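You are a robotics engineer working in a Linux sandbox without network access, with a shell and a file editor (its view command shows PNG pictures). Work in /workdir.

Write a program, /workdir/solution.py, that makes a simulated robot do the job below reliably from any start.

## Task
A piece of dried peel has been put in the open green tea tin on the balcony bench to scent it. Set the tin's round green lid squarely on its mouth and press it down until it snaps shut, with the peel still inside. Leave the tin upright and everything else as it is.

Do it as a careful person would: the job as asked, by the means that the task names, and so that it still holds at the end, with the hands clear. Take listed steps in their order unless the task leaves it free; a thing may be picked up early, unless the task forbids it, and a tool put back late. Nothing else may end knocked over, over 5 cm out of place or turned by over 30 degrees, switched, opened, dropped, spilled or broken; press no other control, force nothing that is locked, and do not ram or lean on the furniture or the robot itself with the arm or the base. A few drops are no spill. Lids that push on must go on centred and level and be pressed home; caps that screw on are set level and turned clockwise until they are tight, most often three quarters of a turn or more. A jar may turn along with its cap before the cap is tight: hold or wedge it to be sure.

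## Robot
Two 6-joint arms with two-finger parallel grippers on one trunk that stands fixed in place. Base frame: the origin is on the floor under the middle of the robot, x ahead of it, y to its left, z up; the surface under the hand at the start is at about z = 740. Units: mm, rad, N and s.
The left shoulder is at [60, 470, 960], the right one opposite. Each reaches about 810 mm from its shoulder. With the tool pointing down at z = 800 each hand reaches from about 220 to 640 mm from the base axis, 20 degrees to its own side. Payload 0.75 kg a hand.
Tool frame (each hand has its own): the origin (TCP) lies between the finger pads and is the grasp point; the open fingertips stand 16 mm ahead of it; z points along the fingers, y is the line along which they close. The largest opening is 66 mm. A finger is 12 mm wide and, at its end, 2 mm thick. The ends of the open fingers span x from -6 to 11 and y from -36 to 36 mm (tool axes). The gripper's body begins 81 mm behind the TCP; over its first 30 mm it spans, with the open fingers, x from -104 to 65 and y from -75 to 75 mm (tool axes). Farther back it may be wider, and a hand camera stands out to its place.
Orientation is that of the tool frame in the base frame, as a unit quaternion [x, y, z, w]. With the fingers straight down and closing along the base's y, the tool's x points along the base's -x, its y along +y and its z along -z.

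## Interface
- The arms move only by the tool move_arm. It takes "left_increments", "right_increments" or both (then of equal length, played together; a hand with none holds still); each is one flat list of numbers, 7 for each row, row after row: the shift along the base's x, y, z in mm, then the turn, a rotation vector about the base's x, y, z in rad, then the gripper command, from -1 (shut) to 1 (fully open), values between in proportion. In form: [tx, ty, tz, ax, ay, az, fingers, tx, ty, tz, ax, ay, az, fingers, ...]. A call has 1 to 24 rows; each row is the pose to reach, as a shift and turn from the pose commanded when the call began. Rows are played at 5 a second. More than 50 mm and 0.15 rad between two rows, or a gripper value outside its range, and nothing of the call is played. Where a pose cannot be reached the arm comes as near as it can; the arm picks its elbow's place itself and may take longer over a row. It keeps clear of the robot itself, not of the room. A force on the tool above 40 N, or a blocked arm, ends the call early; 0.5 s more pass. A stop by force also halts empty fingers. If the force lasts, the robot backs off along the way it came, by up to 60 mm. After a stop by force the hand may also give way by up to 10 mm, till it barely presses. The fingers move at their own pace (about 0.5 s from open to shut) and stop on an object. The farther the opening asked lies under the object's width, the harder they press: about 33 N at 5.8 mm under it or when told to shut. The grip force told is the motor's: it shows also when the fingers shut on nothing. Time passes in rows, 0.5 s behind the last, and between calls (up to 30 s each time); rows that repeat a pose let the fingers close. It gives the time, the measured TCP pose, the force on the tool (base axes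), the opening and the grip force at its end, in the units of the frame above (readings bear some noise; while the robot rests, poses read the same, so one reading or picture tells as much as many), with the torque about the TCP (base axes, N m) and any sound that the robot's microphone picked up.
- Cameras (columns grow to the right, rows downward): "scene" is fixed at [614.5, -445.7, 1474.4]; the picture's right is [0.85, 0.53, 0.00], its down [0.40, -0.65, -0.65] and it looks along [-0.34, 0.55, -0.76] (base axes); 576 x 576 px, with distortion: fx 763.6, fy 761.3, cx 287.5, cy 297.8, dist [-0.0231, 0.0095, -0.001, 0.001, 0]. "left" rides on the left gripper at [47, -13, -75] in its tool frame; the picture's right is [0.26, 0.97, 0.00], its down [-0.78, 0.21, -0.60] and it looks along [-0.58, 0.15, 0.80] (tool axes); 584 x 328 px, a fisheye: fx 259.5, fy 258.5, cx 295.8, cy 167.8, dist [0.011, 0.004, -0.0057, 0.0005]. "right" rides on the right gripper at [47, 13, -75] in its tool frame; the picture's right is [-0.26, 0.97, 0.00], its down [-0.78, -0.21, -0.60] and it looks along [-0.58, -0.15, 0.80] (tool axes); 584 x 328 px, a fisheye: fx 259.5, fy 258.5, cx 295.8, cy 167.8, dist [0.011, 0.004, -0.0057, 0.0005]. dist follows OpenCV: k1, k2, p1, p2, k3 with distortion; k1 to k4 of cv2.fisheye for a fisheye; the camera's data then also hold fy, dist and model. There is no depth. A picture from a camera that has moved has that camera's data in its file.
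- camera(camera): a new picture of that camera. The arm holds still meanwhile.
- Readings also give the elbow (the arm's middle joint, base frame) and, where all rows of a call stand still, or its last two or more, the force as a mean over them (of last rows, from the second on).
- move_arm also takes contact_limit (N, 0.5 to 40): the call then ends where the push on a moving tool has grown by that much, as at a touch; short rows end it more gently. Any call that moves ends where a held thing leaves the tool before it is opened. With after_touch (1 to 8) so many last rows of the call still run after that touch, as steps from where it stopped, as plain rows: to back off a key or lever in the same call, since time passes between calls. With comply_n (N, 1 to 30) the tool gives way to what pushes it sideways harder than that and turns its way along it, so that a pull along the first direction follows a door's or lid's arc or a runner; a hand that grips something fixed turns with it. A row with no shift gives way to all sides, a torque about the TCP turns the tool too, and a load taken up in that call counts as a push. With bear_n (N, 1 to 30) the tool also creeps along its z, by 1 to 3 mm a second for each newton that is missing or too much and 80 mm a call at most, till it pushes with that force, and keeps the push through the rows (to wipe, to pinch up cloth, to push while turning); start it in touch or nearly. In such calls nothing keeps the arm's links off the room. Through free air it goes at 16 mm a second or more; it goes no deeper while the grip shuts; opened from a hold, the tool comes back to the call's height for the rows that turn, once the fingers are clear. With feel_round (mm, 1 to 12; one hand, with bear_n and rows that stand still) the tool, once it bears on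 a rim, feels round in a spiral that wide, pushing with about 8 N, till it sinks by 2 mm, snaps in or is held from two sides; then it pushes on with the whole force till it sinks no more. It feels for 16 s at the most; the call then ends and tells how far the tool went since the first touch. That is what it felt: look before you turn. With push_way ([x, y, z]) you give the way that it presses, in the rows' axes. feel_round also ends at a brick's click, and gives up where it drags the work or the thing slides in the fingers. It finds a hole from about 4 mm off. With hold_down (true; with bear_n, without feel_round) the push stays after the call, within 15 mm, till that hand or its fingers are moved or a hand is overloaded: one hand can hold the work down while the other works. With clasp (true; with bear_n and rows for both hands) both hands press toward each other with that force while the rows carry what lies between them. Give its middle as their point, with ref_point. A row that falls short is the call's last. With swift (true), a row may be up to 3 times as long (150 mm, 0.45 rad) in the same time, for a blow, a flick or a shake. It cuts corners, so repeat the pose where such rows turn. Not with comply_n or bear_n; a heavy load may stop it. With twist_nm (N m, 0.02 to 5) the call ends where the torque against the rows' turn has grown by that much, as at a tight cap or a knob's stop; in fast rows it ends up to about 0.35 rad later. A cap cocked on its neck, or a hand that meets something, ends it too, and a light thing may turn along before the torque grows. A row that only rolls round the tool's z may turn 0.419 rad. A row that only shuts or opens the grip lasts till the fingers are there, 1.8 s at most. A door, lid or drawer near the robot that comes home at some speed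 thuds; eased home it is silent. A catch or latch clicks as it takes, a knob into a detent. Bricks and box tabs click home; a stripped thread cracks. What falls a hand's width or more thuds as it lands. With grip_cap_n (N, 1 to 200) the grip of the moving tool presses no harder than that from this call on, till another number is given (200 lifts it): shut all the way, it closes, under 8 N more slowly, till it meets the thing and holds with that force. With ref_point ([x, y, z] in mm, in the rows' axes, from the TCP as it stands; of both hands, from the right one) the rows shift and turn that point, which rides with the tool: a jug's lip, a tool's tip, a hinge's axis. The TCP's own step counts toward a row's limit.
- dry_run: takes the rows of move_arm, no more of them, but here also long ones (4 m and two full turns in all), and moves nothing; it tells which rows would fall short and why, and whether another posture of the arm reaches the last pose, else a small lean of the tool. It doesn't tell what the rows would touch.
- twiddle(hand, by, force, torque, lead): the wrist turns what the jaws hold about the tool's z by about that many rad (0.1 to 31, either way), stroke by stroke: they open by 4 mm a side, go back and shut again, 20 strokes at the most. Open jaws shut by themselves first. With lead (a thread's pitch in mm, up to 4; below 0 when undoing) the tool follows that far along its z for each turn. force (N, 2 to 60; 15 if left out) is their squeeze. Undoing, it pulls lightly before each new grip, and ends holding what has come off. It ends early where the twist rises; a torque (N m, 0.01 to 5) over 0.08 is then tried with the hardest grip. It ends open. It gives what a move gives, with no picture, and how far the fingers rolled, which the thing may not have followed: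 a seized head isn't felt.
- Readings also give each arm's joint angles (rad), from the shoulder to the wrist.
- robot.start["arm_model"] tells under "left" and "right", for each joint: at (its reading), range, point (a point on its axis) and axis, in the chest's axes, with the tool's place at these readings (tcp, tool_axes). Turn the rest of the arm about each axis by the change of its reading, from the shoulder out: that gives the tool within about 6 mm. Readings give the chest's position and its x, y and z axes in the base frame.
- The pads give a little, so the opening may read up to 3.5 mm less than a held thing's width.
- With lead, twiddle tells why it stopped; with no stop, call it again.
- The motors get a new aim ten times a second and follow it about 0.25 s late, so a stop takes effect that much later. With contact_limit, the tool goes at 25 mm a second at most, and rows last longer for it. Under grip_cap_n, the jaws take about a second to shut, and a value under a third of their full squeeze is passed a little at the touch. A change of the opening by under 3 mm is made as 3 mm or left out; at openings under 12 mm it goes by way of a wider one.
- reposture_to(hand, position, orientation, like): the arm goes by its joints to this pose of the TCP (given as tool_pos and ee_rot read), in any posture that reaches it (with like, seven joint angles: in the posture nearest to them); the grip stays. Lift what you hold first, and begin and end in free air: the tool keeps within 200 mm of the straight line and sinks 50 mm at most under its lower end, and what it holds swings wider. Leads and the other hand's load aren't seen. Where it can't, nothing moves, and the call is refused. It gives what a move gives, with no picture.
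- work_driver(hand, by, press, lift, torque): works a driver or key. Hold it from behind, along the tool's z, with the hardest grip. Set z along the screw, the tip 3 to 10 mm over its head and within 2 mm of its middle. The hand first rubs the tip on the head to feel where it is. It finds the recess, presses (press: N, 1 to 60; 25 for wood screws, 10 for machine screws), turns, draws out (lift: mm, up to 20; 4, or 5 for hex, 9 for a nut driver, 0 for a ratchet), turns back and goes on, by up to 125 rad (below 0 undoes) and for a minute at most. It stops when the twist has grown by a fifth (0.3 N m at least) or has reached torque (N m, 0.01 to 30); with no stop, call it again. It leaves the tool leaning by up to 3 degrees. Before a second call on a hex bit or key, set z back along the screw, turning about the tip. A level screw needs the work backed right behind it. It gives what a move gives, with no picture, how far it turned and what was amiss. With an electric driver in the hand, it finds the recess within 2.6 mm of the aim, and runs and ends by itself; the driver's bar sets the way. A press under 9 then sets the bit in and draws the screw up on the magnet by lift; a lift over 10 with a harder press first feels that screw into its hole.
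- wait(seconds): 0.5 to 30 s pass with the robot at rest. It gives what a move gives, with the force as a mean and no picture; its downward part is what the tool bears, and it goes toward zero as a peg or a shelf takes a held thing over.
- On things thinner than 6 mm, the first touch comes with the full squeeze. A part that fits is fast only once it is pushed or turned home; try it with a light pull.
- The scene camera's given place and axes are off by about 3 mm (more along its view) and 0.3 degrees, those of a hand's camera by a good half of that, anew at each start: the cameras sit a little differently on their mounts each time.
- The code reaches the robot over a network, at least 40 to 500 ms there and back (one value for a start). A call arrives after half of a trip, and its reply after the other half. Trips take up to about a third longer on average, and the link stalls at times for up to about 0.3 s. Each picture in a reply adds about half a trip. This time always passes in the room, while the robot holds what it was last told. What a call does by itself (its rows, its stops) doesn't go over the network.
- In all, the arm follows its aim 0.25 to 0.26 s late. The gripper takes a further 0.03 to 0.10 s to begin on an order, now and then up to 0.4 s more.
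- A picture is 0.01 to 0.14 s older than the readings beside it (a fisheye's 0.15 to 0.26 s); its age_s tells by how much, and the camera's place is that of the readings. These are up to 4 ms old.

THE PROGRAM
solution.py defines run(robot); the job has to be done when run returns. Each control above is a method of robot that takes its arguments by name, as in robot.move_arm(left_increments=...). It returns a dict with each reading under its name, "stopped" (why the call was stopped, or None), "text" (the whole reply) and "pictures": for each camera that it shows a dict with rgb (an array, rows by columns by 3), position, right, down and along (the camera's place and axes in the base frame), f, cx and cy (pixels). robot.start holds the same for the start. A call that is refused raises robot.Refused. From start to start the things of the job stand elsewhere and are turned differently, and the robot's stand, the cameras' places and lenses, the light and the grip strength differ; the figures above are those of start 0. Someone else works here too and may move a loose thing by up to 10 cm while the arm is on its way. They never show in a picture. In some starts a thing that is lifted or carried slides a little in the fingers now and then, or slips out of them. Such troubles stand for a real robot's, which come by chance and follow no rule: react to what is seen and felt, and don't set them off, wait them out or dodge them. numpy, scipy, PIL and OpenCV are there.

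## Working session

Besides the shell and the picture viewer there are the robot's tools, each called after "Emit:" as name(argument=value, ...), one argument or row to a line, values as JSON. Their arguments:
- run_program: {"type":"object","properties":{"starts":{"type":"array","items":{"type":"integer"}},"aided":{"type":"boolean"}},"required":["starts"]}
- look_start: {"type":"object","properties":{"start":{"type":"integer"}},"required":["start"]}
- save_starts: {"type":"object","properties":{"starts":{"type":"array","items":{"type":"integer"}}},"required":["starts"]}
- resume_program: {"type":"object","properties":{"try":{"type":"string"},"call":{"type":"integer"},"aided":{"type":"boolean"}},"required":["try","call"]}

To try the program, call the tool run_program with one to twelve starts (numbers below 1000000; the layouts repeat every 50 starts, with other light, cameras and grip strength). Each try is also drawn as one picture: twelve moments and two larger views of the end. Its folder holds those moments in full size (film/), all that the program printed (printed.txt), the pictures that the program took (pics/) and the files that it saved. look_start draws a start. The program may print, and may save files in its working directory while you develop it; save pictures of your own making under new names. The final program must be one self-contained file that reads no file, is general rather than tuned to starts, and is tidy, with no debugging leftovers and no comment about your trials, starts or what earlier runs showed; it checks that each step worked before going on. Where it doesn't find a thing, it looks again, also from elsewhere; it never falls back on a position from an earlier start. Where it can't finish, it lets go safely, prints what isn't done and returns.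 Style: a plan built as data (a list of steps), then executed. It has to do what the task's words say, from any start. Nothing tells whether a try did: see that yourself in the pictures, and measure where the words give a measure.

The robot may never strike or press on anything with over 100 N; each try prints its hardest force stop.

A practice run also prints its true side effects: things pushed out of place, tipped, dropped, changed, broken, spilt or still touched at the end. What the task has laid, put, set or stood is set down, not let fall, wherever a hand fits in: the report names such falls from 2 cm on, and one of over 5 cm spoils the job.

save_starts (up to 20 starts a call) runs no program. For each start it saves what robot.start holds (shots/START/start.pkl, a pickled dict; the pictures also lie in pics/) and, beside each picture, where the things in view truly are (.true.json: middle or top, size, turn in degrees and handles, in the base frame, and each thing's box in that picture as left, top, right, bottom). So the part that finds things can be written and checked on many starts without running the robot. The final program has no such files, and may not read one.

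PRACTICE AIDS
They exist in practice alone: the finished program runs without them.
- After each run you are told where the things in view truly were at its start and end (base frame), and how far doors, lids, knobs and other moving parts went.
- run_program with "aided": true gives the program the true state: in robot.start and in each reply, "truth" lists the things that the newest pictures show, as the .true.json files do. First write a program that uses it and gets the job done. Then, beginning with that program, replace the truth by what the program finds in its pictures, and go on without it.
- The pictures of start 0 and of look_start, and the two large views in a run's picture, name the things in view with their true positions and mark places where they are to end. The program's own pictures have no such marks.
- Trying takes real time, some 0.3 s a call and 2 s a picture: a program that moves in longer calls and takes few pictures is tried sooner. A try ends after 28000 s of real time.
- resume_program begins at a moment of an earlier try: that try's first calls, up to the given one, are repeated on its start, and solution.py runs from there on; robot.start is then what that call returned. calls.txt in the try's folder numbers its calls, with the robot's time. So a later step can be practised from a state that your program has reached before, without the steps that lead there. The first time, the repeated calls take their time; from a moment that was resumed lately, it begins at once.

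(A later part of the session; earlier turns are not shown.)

```bash
cd /workdir && cat src/d_job.py
```

```text
# --------------------------------------------------------------------------------------------------- job

FINGER_X = 2.0                          # the middle of a fingertip along the tool's x
FINGERTIP = np.array([FINGER_X, 0.0, TIP_Z])
SHUT_FINGER_CORNERS = np.array([[x, side * y, z] for side in (-1, 1) for x, y, z in
                                ((-3.5, 2.5, 15.0), (8.3, 2.5, 15.0), (-5.5, 4.5, 8.5), (10.5, 4.5, 8.5))])
HAND_BOXES = np.array([[[-20, -35, -81], [20, 35, 16]],
                       [[-104, -75, -150], [75, 75, -70]],
                       [[-45, -45, -250], [45, 45, -150]]])
PINCH_DEPTH = 7.5                       # how far the fingers go in from the lid's edge
PINCH_PITCH, CARRY_PITCH, LAY_PITCH = 26 * DEG, 14 * DEG, 4 * DEG
WALL_MARGIN = 8.0                       # between the lower fingertip and the tin as the lid is let go
CARRY_Z, CLEAR_Z = BENCH_Z + TIN_HEIGHT + 95, BENCH_Z + 270
VIEWPOINTS = ((300, 150, 73), (250, 150, 85), (340, 190, 62), (330, 290, 72), (240, 260, 80))   # x, y, pitch


def clearance(p, R, tin):
    """The least distance between a hand at this pose and the tin."""
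    wall = np.vstack([tin.centre + TIN_RADIUS * ring(UP, 16) - depth * UP for depth in np.linspace(0, TIN_HEIGHT, 5)])
    local = ((wall - p) @ R)[:, None]
    return float(np.linalg.norm(local - np.clip(local, HAND_BOXES[:, 0], HAND_BOXES[:, 1]), axis=-1).min())


def holding(point, R, tool_point=FINGERTIP):
    """The pose that brings a point of the tool to a point of the room."""
    return point - R @ tool_point, R


def is_square(offset, axis):
    return norm(flat(axis)) < 3 * DEG and norm(flat(offset)) < 2.4


class Job:
    """The steps of the job. tin, lid and soap are their latest sightings."""

    def __init__(self, robot):
        self.arms = [Arm(robot, "left"), Arm(robot, "right")]
        self.tin = self.lid = self.soap = None
        self.carrier = self.presser = self.watcher = None

    @property
    def snapped(self):
        return any("snap" in arm.heard for arm in self.arms)

    def other(self, arm):
        return self.arms[arm is self.arms[0]]

    # ---- looking

    def survey(self):
        """Find the tin and the lid from above, from as many places as it takes. Tells where the lid is."""
        if self.carrier and not 3 < self.carrier.gap < 14:
            self.carrier = None
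        tins, lids, soaps = [], [], []
        for x, y, pitch in VIEWPOINTS:
            for arm in self.arms:
                if arm is not self.carrier:
                    aside = -arm.sign * (y + (170 if self.carrier else 0))
                    arm.swing_to(np.array([x, aside, 1070.0]), attitude(0, pitch * DEG))
                    if arm.grip < WIDE_OPEN:
                        arm.set_grip(WIDE_OPEN, WIDE_OPEN)
            for picture in [arm.look() for arm in self.arms if arm is not self.carrier]:
                lid = None if self.carrier else search_lid(picture)
                tins.append(search_tin(picture, lid))
                lids.append(lid)
                soaps.append(lid and soap_under(picture, lid))
            self.tin, self.lid, self.soap = best(tins), best(lids), best(soaps)
            if self.tin and self.carrier:
                return IN_THE_HAND
            if self.tin and self.lid and self.lid.centre[2] > BENCH_Z + 85:
                return ON_THE_TIN
            if self.tin and self.lid and self.soap.merit > 0.55 and min(self.tin.shown, self.lid.shown) > 0.7:
                return ON_THE_SOAP
        if not (self.tin and self.lid):
            raise Setback(f"the {'lid' if self.tin else 'tin'} is not in sight")
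        return ON_THE_SOAP if self.soap.merit > 0.4 else ON_THE_BENCH

    def see_lid(self, picture, doubt=30.0):
        lid = track(picture, lid_outline, self.lid, doubt=doubt, free=(30.0, 8 * DEG))
        lid = lid if is_lid(picture, lid) else search_lid(picture)
        if lid is None:
            raise Setback("the lid is not where it was")
        self.lid = lid
        return lid

    def see_tin(self, picture, cover, doubt=30.0):
        tin = track(picture, tin_outline, self.tin, cover, doubt)
        tin = tin if is_tin(picture, tin, cover) else search_tin(picture, cover)
        if tin is None:
            raise Setback("the tin is not where it was")
        self.tin = tin
        return tin

    def see_held_lid(self, arm, picture):
        """The lid between the fingers; it droops from them by an angle that varies."""
        if not 3 < arm.gap < 14:
            raise Setback("the lid is not in the fingers")
        down, ahead = -arm.sign * arm.R[:, 1], arm.R[:, 2]
        edge = arm.p + arm.R @ FINGERTIP - (PINCH_DEPTH + 3) * ahead
        guesses = [Round(edge + LID_RADIUS * (np.cos(droop) * ahead + np.sin(droop) * down),
                         np.sin(droop) * ahead - np.cos(droop) * down) for droop in np.arange(2, 40, 7) * DEG]
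        lid = best(fit(picture, lid_outline, guess, free=(4.0, 8 * DEG), reaches=(12, 8, 6, 4, 3, 2, 2)) for guess in guesses)
        if lid.score < 0.4:
            raise Setback("the lid cannot be made out in the fingers")
        # Seen edge on, its distance is uncertain; but its edge has to be between the fingers.
        beyond = (lid.centre - edge) @ ahead - LID_RADIUS * np.sqrt(1 - (lid.axis @ ahead) ** 2)
        sight = lid.centre - picture.origin
        lid.centre = lid.centre - sight * (beyond - np.clip(beyond, -4, 3)) / (sight @ ahead)
        return lid

    def see_lid_on_tin(self, picture):
        """The lid's offset and tilt from the tin's mouth in one picture, and the weight that they deserve."""
        shift = self.tin.centre - self.lid.centre
        lid = self.see_lid(picture)
        self.tin = Round(lid.centre + shift, self.tin.axis)
        tin = self.see_tin(picture, lid)
        if norm(lid.centre - tin.centre) > 45:
            raise Setback("the lid is not on the tin")
        sight = unit(tin.centre - picture.origin)
        floor = np.diag(np.repeat([0.3, 0.3 * DEG], 3) ** 2)
        floor[:3, :3] += np.outer(sight, sight) * (0.012 * norm(tin.centre - picture.origin)) ** 2
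        return np.r_[tin.local(lid.centre), lid.axis @ tin.frame], np.linalg.inv(4 * (lid.spread + tin.spread) + floor)

    def measure_seat(self):
        """The lid's offset from the middle of the mouth and its axis, from both hands' cameras together."""
        self.presser.glide(*self.viewpoint(self.presser, 115, 60), grip=WIDE_OPEN)
        views = []
        for arm in (self.watcher, self.presser):
            try:
                views.append(self.see_lid_on_tin(arm.look()))
            except Setback:
                if arm is self.presser and not views:
                    raise
        views.append((np.array([0, 0, 1.5, 0, 0, 1]), np.diag([0, 0, 0.3, 0, 0, 0])))   # it rests on the rim
        seat = np.linalg.solve(sum(weight for _, weight in views), sum(weight @ state for state, weight in views))
        return seat[:3], unit(seat[3:])

    # ---- choosing an arm and a way to come in

    def lay_yaw(self, arm, bend):
        """The cost and the yaw of the easiest way for this arm to lay the lid on the tin."""
        options = []
        for yaw in np.arange(-80, 81, 5) * DEG:
            R = attitude(yaw, LAY_PITCH, arm.sign * np.pi / 2)
            places = (self.tin.centre - back * heading(yaw) + height * UP for back, height in ((55, 5), (120, 80)))
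            options.append((sum(arm.ease(p, R, bend) for p in places) + 1.5 * yaw ** 2, yaw))
        return min(options)

    def pinch_way(self):
        """The arm and the yaw that suit both the lid's overhang and the way on to the tin."""
        options = []
        for arm in self.arms:
            onward = {bend: self.lay_yaw(arm, bend)[0] for bend in (-1, 1)}
            for yaw in np.arange(-100, 101, 5) * DEG:
                R, room = attitude(yaw, PINCH_PITCH, arm.sign * np.pi / 2), self.soap.overhang(yaw)
                p = self.lid.centre - 50 * heading(yaw) + 8 * UP
                q = min(arm.postures(p, R), key=arm.strain, default=None)
                if q is None or room < PINCH_DEPTH + 2:
                    continue
                near = min(clearance(p - back * R[:, 2], R, self.tin) for back in (0, 70))
                if near > 10:
                    cost = arm.strain(q) + onward[np.sign(q[4])] + 1.5 * yaw ** 2
                    options.append((cost + 0.3 * max(15 - room, 0) + 0.1 * max(35 - near, 0), yaw, arm))
        cost, yaw, arm = min(options, key=lambda option: option[0], default=(np.inf, 0, None))
        if not np.isfinite(cost):
            raise Setback("no hand can get at the lid's edge")
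        return arm, yaw

    def overhead(self, arm):
        """The steepest attitude in which this arm can work all round the tin's mouth, and its pitch."""
        yaw = bearing(self.tin.centre - arm.shoulder)
        for pitch in np.arange(72, 20, -3) * DEG:
            R = attitude(yaw, pitch)
            if arm.ease(self.tin.centre + 40 * heading(yaw) + 20 * UP, R) < 2:
                break
        return R, pitch

    def viewpoint(self, arm, back, height):
        yaw = bearing(self.tin.centre - arm.shoulder)
        R = attitude(yaw, (68 - back / 20) * DEG)
        places = [at_height(self.tin.centre - more * heading(yaw), BENCH_Z + TIN_HEIGHT + height) for more in range(back, 420, 15)]
        return next((p for p in places if arm.ease(p, R) < 2), places[-1]), R

    def park(self, arm):
        arm.swing_to(np.array([290.0, -arm.sign * 380.0, 1080.0]), attitude(arm.sign * 20 * DEG, 75 * DEG))

    # ---- the steps

    def pinch(self):
        """Take the lid by its overhang, one finger over it and one under it, and lift it."""
        arm, yaw = self.pinch_way()
        level, contact = attitude(yaw, PINCH_PITCH, arm.sign * np.pi / 2), FINGERTIP - [0, 0, PINCH_DEPTH]

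        def pose(back):
            edge = self.lid.place(-LID_RADIUS * heading(yaw) - LID_HEIGHT / 2 * UP)
            return holding(edge, self.lid.frame @ level, contact + [0, -arm.sign * 9, back])

        self.park(self.other(arm))
        self.lid = Round(self.lid.centre, UP)
        arm.swing_to(at_height(pose(70)[0], CLEAR_Z), level)
        arm.glide(pose(70)[0] + 50 * UP, level)
        expected = self.lid.centre
        if norm(flat(self.see_lid(arm.look()).centre - expected)) > 45:
            raise Setback("the lid has been moved")
        for back in (60, 28, 12):
            for _ in range(3):
                expected = self.lid.centre
                arm.settle(*pose(back), grip=30 if back < 30 else None, within=3 if back > 12 else 1.3)
                miss = norm(self.see_lid(arm.look(), doubt=15).centre - expected)
                if miss > 20:
                    raise Setback("the lid has been moved")
                if miss < 3 + back / 6:
                    break
        arm.settle(*pose(0), pace=4)
        expected = self.lid.centre
        if norm(self.see_lid(arm.look(), doubt=10).centre - expected) > 10:
            raise Setback("the lid has been moved")
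        if norm(pose(0)[0] - arm.p) > 2:
            arm.settle(*pose(0), pace=4)
        arm.set_grip(22, 16)
        edge, frame = arm.p + arm.R @ contact, self.lid.frame
        rises = ((4, 23, 16), (8, 20, 16), (11, 17, 12.5), (14, 14, 9), (16, 14, 0), (18, 14, 0), (24, 14, 0))
        self.carrier = arm
        arm.follow([holding(edge + rise * UP, frame @ attitude(yaw, pitch * DEG, arm.sign * np.pi / 2), contact)
                    for rise, pitch, _ in rises], [grip for *_, grip in rises], free=False)
        arm.glide(at_height(arm.p + 15 * unit(arm.p - self.tin.centre), CARRY_Z), pace=15)
        self.see_held_lid(arm, arm.look())

    def lay(self):
        """Lay the lid on the mouth with the lower fingertip just outside the tin, and let go."""
        arm = self.carrier
        cost, yaw = self.lay_yaw(arm, np.sign(arm.q[4]))
        if not np.isfinite(cost):
            raise Setback("the tin is out of reach")
        ahead, aside, roll = heading(yaw), heading(yaw + np.pi / 2), arm.sign * np.pi / 2
        tip = FINGERTIP - [0, arm.sign * 4, 0]

        def sight(doubt, most):
            picture = arm.look()
            lid, before = self.see_held_lid(arm, picture), self.tin.centre
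            miss = norm(self.see_tin(picture, lid, doubt).centre - before)
            if miss > most:
                raise Setback("the tin has been moved")
            return (lid.centre - arm.p) @ arm.R, lid.axis @ arm.R, miss

        def pose(back, height):
            R = self.tin.frame @ attitude(yaw, LAY_PITCH, roll)
            lid, axis = (R @ (centre - tip)) @ self.tin.frame, (R @ normal) @ self.tin.frame
            off_centre = TIN_RADIUS + WALL_MARGIN - lid @ ahead
            lowest = lid[2] - LID_HEIGHT / 2 - (axis @ ahead) * np.clip(34 - 1.2 * off_centre, 15, 43)
            spot = -(TIN_RADIUS + WALL_MARGIN + back) * ahead - (lid @ aside) * aside + (height - lowest) * UP
            return holding(self.tin.place(spot), R, tip)

        self.tin = Round(self.tin.centre, UP)
        arm.glide(at_height(self.tin.centre - 120 * ahead, CARRY_Z), attitude(yaw, CARRY_PITCH, roll), pace=18)
        centre, normal, _ = sight(30, 55)
        for back, height in ((15, 48), (3, 24), (0, 9)):
            for _ in range(3):
                arm.settle(*pose(back, height), within=1.3 + height / 15)
                centre, normal, miss = sight(15, 20)
                if miss < 1.5 + height / 5:
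                    break
        arm.glide(*pose(0, -1), pace=3, free=False)
        self.let_go(arm, ahead)

    def let_go(self, arm, ahead):
        """Open, and sink the lower finger beside the tin till the lid is off it; only then draw it out."""
        arm.set_grip(9, 12.5, 16, 20, 25, 32, 40, 48, 57, WIDE_OPEN)
        self.carrier = None
        low_tip, R = FINGERTIP - [0, arm.sign * WIDE_OPEN / 2, 0], arm.R
        for _ in range(4):
            spot = self.tin.local(arm.p + arm.R @ low_tip)
            if spot[2] > -8:
                arm.glide(*holding(self.tin.place(flat(spot) - 12 * UP), R, low_tip), pace=4, free=False)
                spot = self.tin.local(arm.p + arm.R @ low_tip)
            if spot[2] < -6:
                break
            arm.glide(arm.p - 6 * ahead + 2 * UP, R, pace=3, free=False)    # the fingertip stands on the rim
        arm.glide(*holding(self.tin.place(flat(spot) - 2 * ahead - 27 * UP), R, low_tip), pace=4, free=False)
        arm.glide(arm.p - 45 * ahead, pace=6, free=False)
        self.lid = Round(self.tin.place(-18 * ahead + 2 * UP), self.tin.frame @ unit(UP - 0.2 * ahead))
        if norm(self.see_lid(arm.look()).centre - self.tin.centre) > 45:
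            raise Setback("the lid has not stayed on the tin")
        arm.glide(arm.p - 30 * ahead + 40 * UP)
        arm.glide(at_height(arm.p - 20 * ahead, CLEAR_Z))

    def take_posts(self):
        """The arm that can stand steepest over the tin will nudge and press; the other watches from the side."""
        self.presser = max(self.arms, key=lambda arm: (self.overhead(arm)[1], -norm(self.tin.centre - arm.shoulder)))
        self.watcher = self.other(self.presser)
        self.watcher.swing_to(*self.viewpoint(self.watcher, 230, 130))
        p, R = self.viewpoint(self.presser, 115, 60)
        self.presser.swing_to(at_height(p, CLEAR_Z), R)

    def hover(self):
        """Bring the shut fingertips over the middle of the lid and see the lid from there."""
        arm, R = self.presser, self.overhead(self.presser)[0]
        for height in (42, 22):
            arm.settle(*holding(self.lid.centre + height * UP, R), grip=0, within=3)
            expected = self.lid.centre
            shift = self.see_lid(arm.look(), doubt=15).centre - expected
            self.tin.centre = self.tin.centre + shift
            if norm(shift) > 25:
                raise Setback("the tin has been moved")
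        return R

    def nudge(self, offset, axis):
        """A lid off its seat hangs down where it juts out: push that edge in, and let it rise on the way."""
        way = -self.tin.frame @ unit(flat(offset) + flat(axis) / DEG)
        arm, R, up = self.presser, self.hover(), self.tin.axis
        corner = SHUT_FINGER_CORNERS[np.argmax(SHUT_FINGER_CORNERS @ R.T @ way)]
        drop = (FINGERTIP - corner) @ R.T @ up + 3      # the fingertips go 3 mm under the middle of the edge
        hanging = self.lid.centre - LID_RADIUS * way - (LID_RADIUS * norm(flat(axis)) + drop) * up
        seated = self.lid.centre + (norm(flat(offset)) + 3 - LID_RADIUS) * way - (offset[2] - 1 + drop) * up
        arm.glide(*holding(hanging - 14 * way + 28 * up, R, corner), pace=15)
        arm.settle(*holding(hanging - 14 * way, R, corner), pace=8, within=2.5)
        arm.settle(*holding(hanging - 6 * way, R, corner), pace=3)
        arm.glide(*holding(seated, R, corner), pace=1.5, free=False)
        arm.glide(arm.p - 12 * way, R, pace=4, free=False)
        arm.glide(arm.p + 45 * UP, R, pace=15)

    def centre(self):
        """Nudge the lid until it lies level in its seat."""
        for _ in range(7):
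            offset, axis = self.measure_seat()
            if is_square(offset, axis):
                return
            self.nudge(offset, axis)
        raise Setback("the lid does not settle on the mouth")

    def press(self):
        """Press on the middle of the lid, harder and harder, until it snaps."""
        arm, R = self.presser, self.hover()
        top = self.lid.place(LID_HEIGHT / 2 * UP)
        arm.settle(*holding(top + 7 * UP, R), pace=6, within=2)
        spot, _ = holding(top - UP, R)
        arm.glide(spot, R, pace=3, free=False)
        counter = np.zeros(3)               # the tin rocks with the fingers, so their drift is worked against
        for force in range(8, 70, 4):
            stopped = arm.bear(at_height(spot + counter, arm.p[2]), R, -force * UP)
            drift = flat(arm.p - spot)
            if stopped or self.snapped or norm(arm.p - spot) > 12:
                break
            counter -= 1.5 * unit(drift) * max(norm(drift) - 0.8, 0)
        arm.glide(arm.p + 45 * UP, R, pace=10, free=False)
        if not self.snapped:
            raise Setback("the lid has not snapped")

    def check(self):
        if not is_square(*self.measure_seat()):
            raise Setback("the lid does not sit square")

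    def withdraw(self):
        """Take the hands up and away from everything on the bench."""
        for arm in self.arms:
            with suppress(Setback):
                if arm.p[2] < CLEAR_Z - 20:
                    if arm is not self.carrier:
                        arm.glide(arm.p - 30 * arm.R[:, 2], pace=10, free=False)
                    arm.glide(at_height(arm.p, CLEAR_Z), free=False)


# -------------------------------------------------------------------------------------------------- plan

ON_THE_BENCH, ON_THE_SOAP, IN_THE_HAND, ON_THE_TIN = "on the bench", "on the soap", "in the hand", "on the tin"
STEPS = [
    # what is to be done, how, and where the lid lies if the work can be taken up at this step
    ("lift the lid off the soap", Job.pinch, ON_THE_SOAP),
    ("lay the lid on the tin", Job.lay, IN_THE_HAND),
    ("bring the hands to the tin", Job.take_posts, ON_THE_TIN),
    ("centre the lid on the mouth", Job.centre, None),
    ("press the lid until it snaps", Job.press, None),
    ("see that the lid sits square", Job.check, None),
]
ROUNDS = 7


def make_plan(job, place):
    """The steps that are left when the lid lies at this place."""
    first = [start for *_, start in STEPS].index(place)
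    return [(aim, action) for aim, action, _ in STEPS[first:] if not (action is Job.press and job.snapped)]


def run(robot):
    job = Job(robot)
    plan = make_plan(job, ON_THE_SOAP)
    for _ in range(ROUNDS):
        try:
            plan = make_plan(job, job.survey())
            while plan:
                plan[0][1](job)
                plan.pop(0)
        except Setback as setback:
            print(f"Setback: {setback}.")
        job.withdraw()
        if not plan:
            print("The lid is snapped shut on the tin.")
            return
    print("Not done: " + "; ".join(aim for aim, _ in plan) + ".")
```

```bash
cd /workdir && cat src/b_vision.py
```

```text
# ------------------------------------------------------------------------------------------------ vision

GREEN, RED, BLUE, WARM, DARK = range(5)
FINGER_PROFILE = dict(z=[-66, -50, -40, 17], half_width=[22, 26, 21, 7], inner=[6, 5, 4, 0], outer=[27, 27, 17, 3])
FINGER_LINES = np.array([[[6.3, 33.2, 16.7], [-2.2, 33.2, 16.7]],      # an open finger's outline, tool axes
                         [[-3.9, 34.1, 14.2], [-10.5, 35.3, -11.8]],
                         [[8.9, 36.0, 14.2], [14.0, 41.0, -6.0]]])


class Picture:
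    """A picture from a hand's camera, with the pose of that hand."""

    def __init__(self, data, arm):
        self.data = data
        self.tcp, self.tool, self.gap = arm.p, arm.R, arm.gap
        self.origin = np.array(data["position"], float) + arm.R @ arm.camera_shift
        self.axes = np.column_stack([data["right"], data["down"], data["along"]])
        self.rgb = cv2.GaussianBlur(data["rgb"].astype(np.float32), (0, 0), 0.7)
        self.height, self.width = self.rgb.shape[:2]
        r, g, b = np.log(self.rgb + 10).transpose(2, 0, 1)
        self.features = np.dstack([100 * (g - r), 50 * r, 50 * b, 50 * (r - b), -20 * (r + g + b)])

    def project(self, points):
        x, y, z = np.moveaxis((points - self.origin) @ self.axes, -1, 0)
        radius = np.hypot(x, y) + 1e-9
        angle = np.arctan2(radius, z)
        scale = angle * np.polyval([*self.data["dist"][3::-1], 1], np.minimum(angle ** 2, 2)) / radius
        return np.stack([self.data["f"] * x * scale + self.data["cx"], self.data["fy"] * y * scale + self.data["cy"]], -1)

    def rays(self, pixels):
        x = (pixels[..., 0] - self.data["cx"]) / self.data["f"]
        y = (pixels[..., 1] - self.data["cy"]) / self.data["fy"]
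        radius = np.hypot(x, y) + 1e-9
        angle = radius / np.polyval([*self.data["dist"][3::-1], 1], radius ** 2)
        return np.stack([x / radius * np.sin(angle), y / radius * np.sin(angle), np.cos(angle)], -1) @ self.axes.T

    def framed(self, points):
        u, v = np.moveaxis(self.project(points), -1, 0)
        return (v > 3) & (v < self.height - 4) & (np.hypot(u - self.width / 2, v - self.height / 2) < self.width / 2 - 10)

    def visible(self, points):
        """Which points are in the picture and not behind the hand's own fingers."""
        seen = self.framed(points)
        start, rays = (self.origin - self.tcp) @ self.tool, (points - self.origin) @ self.tool
        for z in np.linspace(-66, 17, 28):
            t = (z - start[2]) / np.maximum(rays[..., 2], 1e-3)
            x, y = np.abs(start[0] + t * rays[..., 0]), np.abs(start[1] + t * rays[..., 1]) - self.gap / 2
            half, inner, outer = (np.interp(z, FINGER_PROFILE["z"], FINGER_PROFILE[key])
                                  for key in ("half_width", "inner", "outer"))
            seen &= ~((t < 1.05) & (x < half + 1.5) & (y > inner - 0.3) & (y < outer + 1.5))
        return seen

    def behind_lid(self, points, lid):
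        if lid is None:
            return np.zeros(len(points), bool)
        way = self.origin + np.linspace(0.3, 1.2, 100)[:, None, None] * (points - self.origin) - lid.centre
        z = way @ lid.axis
        return ((np.abs(z) < LID_HEIGHT / 2 + 1.5) & (np.sum(way ** 2, -1) - z ** 2 < (LID_RADIUS + 1.5) ** 2)).any(0)


def sample(image, pixels):
    pixels = pixels.astype(np.float32)
    planes = [cv2.remap(np.ascontiguousarray(image[..., k:k + 3]), pixels, None, cv2.INTER_LINEAR,
                        borderMode=cv2.BORDER_REPLICATE) for k in range(0, image.shape[2], 3)]
    return np.dstack(planes)


# An outline is a list of edges: (points, tangents, the side on which the feature is higher, feature).

def flanks(thing, radius, eye):
    way = eye - thing.centre
    way = way - thing.axis * (way @ thing.axis)
    if norm(way) < radius + 8:
        return []
    near, side = radius / norm(way), np.cross(thing.axis, unit(way))
    return [near * unit(way) + s * np.sqrt(1 - near ** 2) * side for s in (1, -1)]


def lid_outline(lid, picture):
    eye, spokes, edges = picture.origin - lid.centre, ring(lid.axis, 96), []
    wall_shows = spokes @ eye > LID_RADIUS
    for side in (lid.axis, -lid.axis):
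        out = spokes[wall_shows != (eye @ side > LID_HEIGHT / 2)]
        edges.append((lid.centre + side * LID_HEIGHT / 2 + (LID_RADIUS + 0.3 * side @ lid.axis) * out, np.cross(side, out), -out - side, GREEN))
    for out in flanks(lid, LID_RADIUS, picture.origin):
        edges.append((lid.centre + LID_RADIUS * out + np.outer([-2.5, -1, 1, 2.5], lid.axis), lid.axis, -out, GREEN))
    return edges


def tin_outline(tin, picture):
    eye, spokes, axis = picture.origin - tin.centre, ring(tin.axis, 72), tin.axis
    out = spokes[np.sum(spokes * unit(eye + 60 * axis - TIN_RADIUS * spokes), 1) > 0.12]
    edges = [(tin.centre - depth * axis + TIN_RADIUS * out, np.cross(axis, out), higher * axis, feature)
             for depth, higher, feature in zip(TIN_BANDS, (-1, 1, -1), (BLUE, RED, RED))]
    if eye @ axis > 15:
        edges.append((tin.centre + axis + (TIN_RADIUS + 1.5) * spokes, np.cross(axis, spokes), spokes, WARM))
    depths = np.linspace(TIN_BANDS[1] + 4, TIN_BANDS[2] - 4, 20)
    for out in flanks(tin, TIN_RADIUS, picture.origin):
        edges.append((tin.centre + TIN_RADIUS * out - np.outer(depths, axis), axis, -out, GREEN))
    return edges


def finger_outline(hand, picture):
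    edges = []
    for ends in (*FINGER_LINES, *FINGER_LINES * [1, -1, 1]):
        start, end = hand.centre + ends @ picture.tool.T
        inside = hand.centre + picture.tool @ [0, np.sign(ends[0, 1]) * 38, 4]
        points = np.linspace(start, end, 16)
        edges.append((points, unit(end - start), unit(inside - points), DARK))
    return edges


def trace(picture, outline, thing, cover):
    """The outline's points that are in view, their pixels, normals and features, and their share of the whole."""
    edges = outline(thing, picture)
    points, tangents, sides = (np.vstack([np.broadcast_to(e[k], e[0].shape) for e in edges]) for k in range(3))
    features = np.concatenate([np.full(len(e[0]), e[3]) for e in edges])
    pixels = picture.project(points)
    normals = unit(picture.project(points + 0.1 * tangents) - pixels)[:, ::-1] * [-1, 1]
    normals *= np.sign(np.sum(normals * (picture.project(points + 0.1 * sides) - pixels), 1))[:, None]
    seen = picture.framed(points) if outline is finger_outline else picture.visible(points)
    seen &= ~picture.behind_lid(points, cover)
    return points[seen], pixels[seen], normals[seen], features[seen], seen.mean() if len(seen) else 0.0


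def find_edges(picture, pixels, normals, features, reach):
    """How far along each normal the picture's edge lies, and how clear it is."""
    steps = np.arange(-reach - 2.5, reach + 2.6, 0.5)
    lines, rows = pixels[:, None] + steps[None, :, None] * normals[:, None], np.arange(len(pixels))
    profile = sample(picture.features, lines)[rows, :, features]
    slope = (profile[:, 4:] - profile[:, :-4] + profile[:, 3:-1] - profile[:, 1:-3])[:, 3:-3] / 2
    best = np.argmax(slope * np.exp(-0.3 * (steps[5:-5] / reach) ** 2), 1)
    colours = sample(picture.rgb, lines)[rows[:, None], best[:, None] + np.arange(11)]
    change = colours[:, -1] - colours[:, 0]
    blend = np.einsum("nkc,nc->nk", colours - colours[:, :1], change) / (np.sum(change ** 2, 1)[:, None] + 1)
    halfway = 0.5 * (5.5 - np.clip(blend, 0, 1).sum(1))
    return steps[5:-5][best] + np.clip(halfway, -1, 1), np.clip((slope[rows, best] - 2) / 5, 0, 1)


def fit(picture, outline, guess, cover=None, free=(30.0, 5 * DEG), reaches=(8, 6, 4, 3, 2, 2)):
    """Lay a thing's outline on the picture's edges. free: how far its centre and axis may be from the guess."""
    thing = guess
    prior = np.diag(np.repeat(free, (3, 2)) ** -2.0)
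    for reach in reaches:
        points, pixels, normals, features, shown = trace(picture, outline, thing, cover)
        if len(points) < 12:
            return Round(guess.centre, guess.axis)
        gaps, clarity = find_edges(picture, pixels, normals, features, reach)
        u, v = across(thing.axis)
        motions = (*np.eye(3), np.cross(u, points - thing.centre), np.cross(v, points - thing.centre))
        effect = np.stack([np.sum(normals * (picture.project(points + 0.01 * m) - pixels), 1) * 100 for m in motions], 1)
        back = np.cross(thing.axis, guess.axis)
        pull, step = np.r_[guess.centre - thing.centre, back @ u, back @ v], np.zeros(5)
        for scale in (reach / 2, reach / 3, reach / 4 + 0.2, reach / 4 + 0.2):
            weights = clarity / (1 + ((gaps - effect @ step) / scale) ** 2) ** 2
            information = effect.T @ (effect * weights[:, None]) + prior
            step = np.linalg.solve(information, effect.T @ (weights * gaps) + prior @ pull)
        thing = Round(thing.centre + step[:3], turn(step[3] * u + step[4] * v) @ thing.axis)
    to_axis = np.block([[np.eye(3), np.zeros((3, 2))], [np.zeros((3, 3)), np.column_stack([-v, u])]])
    thing.score, thing.shown = float(np.mean(clarity * (np.abs(gaps - effect @ step) < 1.2))), shown
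    thing.spread = to_axis @ np.linalg.inv(information) @ to_axis.T
    return thing


def slide(picture, outline, guess, cover, doubt):
    """A coarse match: the outline is slid over the picture at several sizes, by up to doubt mm."""
    _, pixels, normals, features, _ = trace(picture, outline, guess, cover)
    if len(pixels) < 12:
        return guess
    distance = norm(guess.centre - picture.origin)
    stride = max(1.5, doubt / distance * picture.data["f"] / 10)
    soft, columns = cv2.GaussianBlur(picture.features, (0, 0), 0.65 * stride), np.arange(len(pixels))
    shifts = stride * np.mgrid[-10:11, -10:11].reshape(2, -1).T
    middle, matches = picture.project(guess.centre), []
    for zoom in 1 + np.linspace(-1, 1, 5) * min(doubt / distance, 0.2):
        moved = middle + (pixels - middle) * zoom + shifts[:, None]
        contrast = sample(soft, moved + stride * normals) - sample(soft, moved - stride * normals)
        scores = np.tanh(contrast[:, columns, features] / 20).mean(1)
        matches.append((scores.max(), zoom, shifts[scores.argmax()]))
    _, zoom, shift = max(matches, key=lambda match: match[0])
    return Round(picture.origin + picture.rays(middle + shift) * distance / zoom, guess.axis)


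def track(picture, outline, guess, cover=None, doubt=30.0, free=(30.0, 5 * DEG)):
    """The best of the fits that start from the guess itself and from coarse matches around it."""
    starts = guess, slide(picture, outline, guess, cover, doubt / 3), slide(picture, outline, guess, cover, doubt)
    return max((fit(picture, outline, start, cover, free) for start in starts), key=lambda thing: thing.merit)


def colour(picture, points, cover=None):
    """The mean and the scatter of each feature at those of the points that are in view."""
    points = points[picture.visible(points) & ~picture.behind_lid(points, cover)]
    if len(points) < 3:
        return np.full((2, 5), np.nan)
    values = sample(picture.features, picture.project(points)[None])[0]
    return values.mean(0), values.std(0)


def is_lid(picture, lid, strict=False):
    if lid.score < (0.8 if strict else 0.65) or lid.shown < (0.6 if strict else 0.35):
        return False
    near_face = lid.axis * np.sign((picture.origin - lid.centre) @ lid.axis) * LID_HEIGHT / 2
    mean, scatter = colour(picture, lid.centre + near_face + np.vstack([r * ring(lid.axis, 12) for r in (8, 18, 28)]))
    if strict:
        return 8 < mean[GREEN] < 58 and scatter[GREEN] < 6.5 and mean[WARM] > -28
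    return mean[GREEN] > 0


def is_tin(picture, tin, cover, least_shown=0.25):
    if tin.score < 0.6 or tin.shown < least_shown or tin.lean > 14 * DEG:
        return False
    spokes = ring(tin.axis, 48)
    wall = tin.centre + TIN_RADIUS * spokes[spokes @ unit(flat(picture.origin - tin.centre)) > 0.5]
    label, _ = colour(picture, np.vstack([wall - depth * tin.axis for depth in (40, 55, 70, 85)]), cover)
    cream, _ = colour(picture, np.vstack([wall - depth * tin.axis for depth in (20, 121)]), cover)
    return label[GREEN] > cream[GREEN] + 8 and cream[RED] > label[RED] + 10


def green_spots(picture):
    """The rays through the middles of the picture's green patches."""
    green = cv2.GaussianBlur(np.clip(picture.features[..., GREEN], -20, 35), (0, 0), 8)
    rows, columns = np.nonzero((green == cv2.dilate(green, np.ones((25, 25)))) & (green > -5))
    spots = []
    for k in np.argsort(-green[rows, columns]):
        spot = np.array([columns[k], rows[k]], float)
        if all(norm(spot - other) > 18 for other in spots):
            spots.append(spot)
    return [picture.rays(spot) for spot in spots]


def in_work_area(point):
    return 170 < point[0] < 720 and abs(point[1]) < 450


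def spots_at(picture, height):
    points = [picture.origin + ray * (height - picture.origin[2]) / min(ray[2], -1e-3) for ray in green_spots(picture)]
    return [point for point in points if in_work_area(point)]


def best(things):
    return max(filter(None, things), key=lambda thing: thing.merit, default=None)


def search_lid(picture):
    guesses = [Round(point, UP) for height in (20, TIN_HEIGHT) for point in spots_at(picture, BENCH_Z + height)]
    fits = [track(picture, lid_outline, guess, free=(30.0, 15 * DEG)) for guess in guesses]
    return best(lid for lid in fits if is_lid(picture, lid, strict=True) and in_work_area(lid.centre)
                and (-45 < lid.centre[2] - BENCH_Z < 80 or is_tin(picture, tin_under(picture, lid), lid)))


def tin_under(picture, lid):
    return track(picture, tin_outline, Round(lid.centre - 3 * UP, UP), lid)


def search_tin(picture, cover=None):
    guesses = [Round(point + 25 * unit(flat(point - picture.origin)) + 72 * UP, UP)
               for point in spots_at(picture, BENCH_Z + TIN_HEIGHT - 72)]
    fits = [track(picture, tin_outline, guess, cover) for guess in guesses]
    if cover is not None and cover.centre[2] > BENCH_Z + 85:
        fits.append(tin_under(picture, cover))
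    return best(tin for tin in fits if is_tin(picture, tin, cover, 0.35) and abs(tin.centre[2] - BENCH_Z - TIN_HEIGHT) < 45)


@dataclass
class Soap:
    """The bar of soap in the frame of the lid that lies on it."""
    middle: np.ndarray
    yaw: float
    merit: float                        # how well its shape and the yellow of the picture overlap

    def overhang(self, yaw):
        """How far a finger that points along yaw can go under the lid's edge before it meets the soap."""
        depths = np.arange(0.0, 40.0, 0.5)
        free = np.ones(len(depths), bool)
        for side in (-7, 0, 7):
            tips = np.outer(depths - LID_RADIUS, heading(yaw)) + side * heading(yaw + np.pi / 2)
            free &= (np.abs((tips - self.middle) @ about_z(self.yaw))[:, :2] > SOAP_SIZE[:2] / 2).any(1)
        return depths[-1] if free.all() else depths[np.argmin(free)]


def soap_under(picture, lid):
    """Where the yellow soap fits best under the lid."""
    grid = np.mgrid[-96:97:3, -96:97:3].reshape(2, -1).T
    points = lid.centre + np.c_[grid, np.full(len(grid), -20.0)] @ lid.frame.T
    points = points[picture.visible(points) & ~picture.behind_lid(points, lid)]
    if len(points) < 200:
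        return Soap(np.zeros(3), 0.0, 0.0)
    red, green, blue = sample(picture.rgb, picture.project(points)[None])[0].T
    yellow = np.clip((green - blue - np.median(green - blue) - 10) / 16, 0, 1) * (green < 1.02 * red)
    eye, rays = lid.local(picture.origin), (points - picture.origin) @ lid.frame
    top, foot = (eye + rays * ((z - eye[2]) / rays[:, 2:]) for z in (-LID_HEIGHT / 2 - 1, -LID_HEIGHT / 2 - SOAP_SIZE[2] + 1))

    def overlaps(middles, yaw):
        first, last = ((end @ about_z(yaw))[None, :, :2] - (middles @ about_z(yaw))[:, None, :2] for end in (top, foot))
        crossings = [(s * (SOAP_SIZE[:2] / 2 - 1) - first) / (last - first + 1e-6) for s in (1, -1)]
        inside = np.maximum(np.minimum(*crossings).max(-1), 0) < np.minimum(np.maximum(*crossings).min(-1), 1)
        return inside @ yellow / (inside @ (1 - yellow) + yellow.sum() + 1)

    middle, yaw = np.zeros(3), 0.0
    for stride, yaws in ((8.0, np.arange(0, 180, 10)), (1.5, np.arange(-8, 9, 2))):
        middles = middle + stride * np.c_[np.mgrid[-4:5, -4:5].reshape(2, -1).T, np.zeros(81)]
        table = np.array([overlaps(middles, yaw + change * DEG) for change in yaws])
        row, column = np.unravel_index(table.argmax(), table.shape)
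        middle, yaw = middles[column], yaw + yaws[row] * DEG
    return Soap(middle, yaw, table.max())
```

```bash
cd /workdir && cat src/z_dev.py tt.sh lg.py; ls; ls runs | tail -30
```

```text
# ======== DEV ONLY
import pickle as _pk, traceback as _tb, time as _time
np.set_printoptions(precision=1, suppress=True, linewidth=200)
_LOG=[]; _S={'truth':{},'t':0,'depth':0}; _OUT=[]
def say(*a): _OUT.append(' '.join(str(x) for x in a))
def _state():
    T=_S['truth']; l=T.get('lid'); n=T.get('green tea tin'); s=T.get('laundry soap')
    f=lambda t:t and f"{[int(v) for v in t['centre']]}/{t['tilt']}"
    return f"t={_S['t']:.0f} lid {f(l)} tin {f(n)}" if T else f"t={_S['t']:.0f}"
class _Spy:
    def __init__(s,r): s.r=r; s.start=r.start; s.Refused=r.Refused; s.n=0
    def __getattr__(s,k):
        def call(**kw):
            o=getattr(s.r,k)(**kw); s.n+=1; _S['n']=s.n
            for t in o.get('truth') or []: _S['truth'][t['name']]=t
            _S['t']=o.get('time_s',_S['t'])
            if o.get('stopped') or o.get('heard'): say('   !!',s.n,o.get('stopped'),o.get('heard'))
            if k!='camera': _LOG.append(('call',s.n,k,kw,{a:b for a,b in o.items() if a not in('pictures','text','truth')},dict(_S['truth'])))
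            return o
        return call
_look=Arm.look
def _look2(s):
    p=_look(s); p.n=_S['n']; _LOG.append(('pic',p.n,s.side,p.data,s.p,s.R,s.gap,s.camera_shift,dict(_S['truth']))); return p
Arm.look=_look2
def _fmt(v):
    if isinstance(v,Round): return f"R({v.centre} ax{v.axis[:2]/DEG} s{v.score:.2f} v{v.shown:.2f})"
    if isinstance(v,Arm): return v.side
    if isinstance(v,Soap): return f'Soap({v.middle[:2]},{v.yaw/DEG:.0f},{v.merit:.2f})'
    if isinstance(v,Picture): return f"pic{v.n}"
    if isinstance(v,np.ndarray): return str(v if v.ndim==1 and abs(norm(v)-1)>1e-6 else v[:2]/DEG if v.ndim==1 else '')
    if isinstance(v,tuple): return '('+','.join(_fmt(x) for x in v)+')'
    if isinstance(v,float): return f'{v:.2f}'
    return str(v)
def _wrap(cls,name):
    f=getattr(cls,name)
    def g(s,*a,**k):
        if not name.startswith(('see','pinch_way','measure')): say('>',name,'call',_S.get('n'))
        try: r=f(s,*a,**k)
        except Exception as e: say('  X',name,_fmt(a),repr(e),_state()); raise
        if name.startswith('see') and isinstance(r,Round): _LOG.append(('fit',[x.n for x in a if isinstance(x,Picture)][0],name,r.centre,r.axis))
        if name=='see_held_lid': A=a[0]; say('   held',a[1].n,(r.centre-A.p)@A.R,(r.axis@A.R)/DEG,f's{r.score:.2f} v{r.shown:.2f} gap {A.gap}',_state())
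        else: say('   ',name,_fmt(a),_fmt(r),_state())
        if name=='survey': say('    ',_fmt(s.tin),_fmt(s.lid),_fmt(s.soap),[(a.camera_shift,round(a.camera_score,2)) for a in s.arms])
        return r
    g.__name__=name; setattr(cls,name,g)
for _n,_v in list(vars(Job).items()):
    if callable(_v) and _n not in ('__init__','other','lay_yaw','overhead','viewpoint','park') and not _n.startswith('_'): _wrap(Job,_n)
STEPS=[(a,getattr(Job,f.__name__),c) for a,f,c in STEPS]
_bear=Arm.bear
def _bear2(s,p,R,F):
    r=_bear(s,p,R,F); say('    bear',F[2],s.p,s.force,_state()); return r
Arm.bear=_bear2
_run=run
_print=print
def print(*a): say('PRINT',*a); _print(*a)
def run(robot):
    t0=_time.process_time()
    try: _run(_Spy(robot))
    except Exception: say(_tb.format_exc()); print(_tb.format_exc()[-600:])
    print('END',_state(),'cpu',round(_time.process_time()-t0),'nudges',sum(l.startswith('> nudge') for l in _OUT),'surveys',sum(l.startswith('> survey') for l in _OUT))
    _pk.dump(_LOG,open('log.pkl','wb')); open('trace.txt','w').write('\n'.join(_OUT)+'\n')
#!/bin/bash
# tt.sh run [from-pattern] : compact trace
sed -n "/${2:-survey}/,\$p" /workdir/runs/$1/trace.txt | grep -v "see_lid_on" | sed -E 's/\(pic([0-9]+),R\([^)]*\)(,[0-9]+)?\)/(pic\1)/; s/ +/ /g; s/\.0\b//g; s/, /,/g' | cut -c1-175
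from dv import *
def load(run):
    return pickle.load(open(glob.glob(f'/workdir/runs/{run}*')[0]+'/log.pkl','rb')) if '_' not in run else pickle.load(open(f'/workdir/runs/{run}/log.pkl','rb'))
def pics(L):
    P={}
    for e in L:
        if e[0]=='pic':
            p=Picture(e[3],fake(e[4],e[5],e[6],e[7])); p.n=e[1]; p.side=e[2]; p.truth=e[8]; p.fits=[]; P[e[1]]=p
        if e[0]=='fit': P[e[1]].fits.append((e[2],Round(e[3],e[4])))
    return P
def drawn(p,s=1.0):
    lid=next((t for n,t in p.fits if 'lid' in n),None)
    return paint(p,[(lid_outline,t,None) if 'lid' in n else (tin_outline,t,lid) for n,t in p.fits],s)
if __name__=='__main__':
    P=pics(load(sys.argv[1])); ns=[int(a) for a in sys.argv[4:]] or list(P)
    save('v/a.png',mont([drawn(P[n],float(sys.argv[3])) for n in ns],int(sys.argv[2]),1.0,[f'{n}{P[n].side[0]}' for n in ns]))
__pycache__
cal_fingers.py
dv.py
e1.py
e2.py
e3.py
e4.py
e5.py
geo.py
kin.py
lg.py
lib0.py
mk.sh
mont.py
pics
runs
shots
show.py
solution.py
src
start0
summ.py
t.py
t1.py
t2.py
t3.py
t4.py
t5.py
t6.py
t_bear.py
t_cal.py
t_rel.py
tt.sh
v
vis.py
011_start7
012_start7
013_start107
014_start0
014_start1
014_start3
015_start0
015_start3
016_start0
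016_start3
017_start1
017_start10
017_start11
017_start12
017_start13
017_start2
017_start4
017_start5
017_start6
017_start7
017_start8
017_start9
018_start1
018_start10
018_start11
018_start12
018_start14
018_start4
018_start5
018_start6
```

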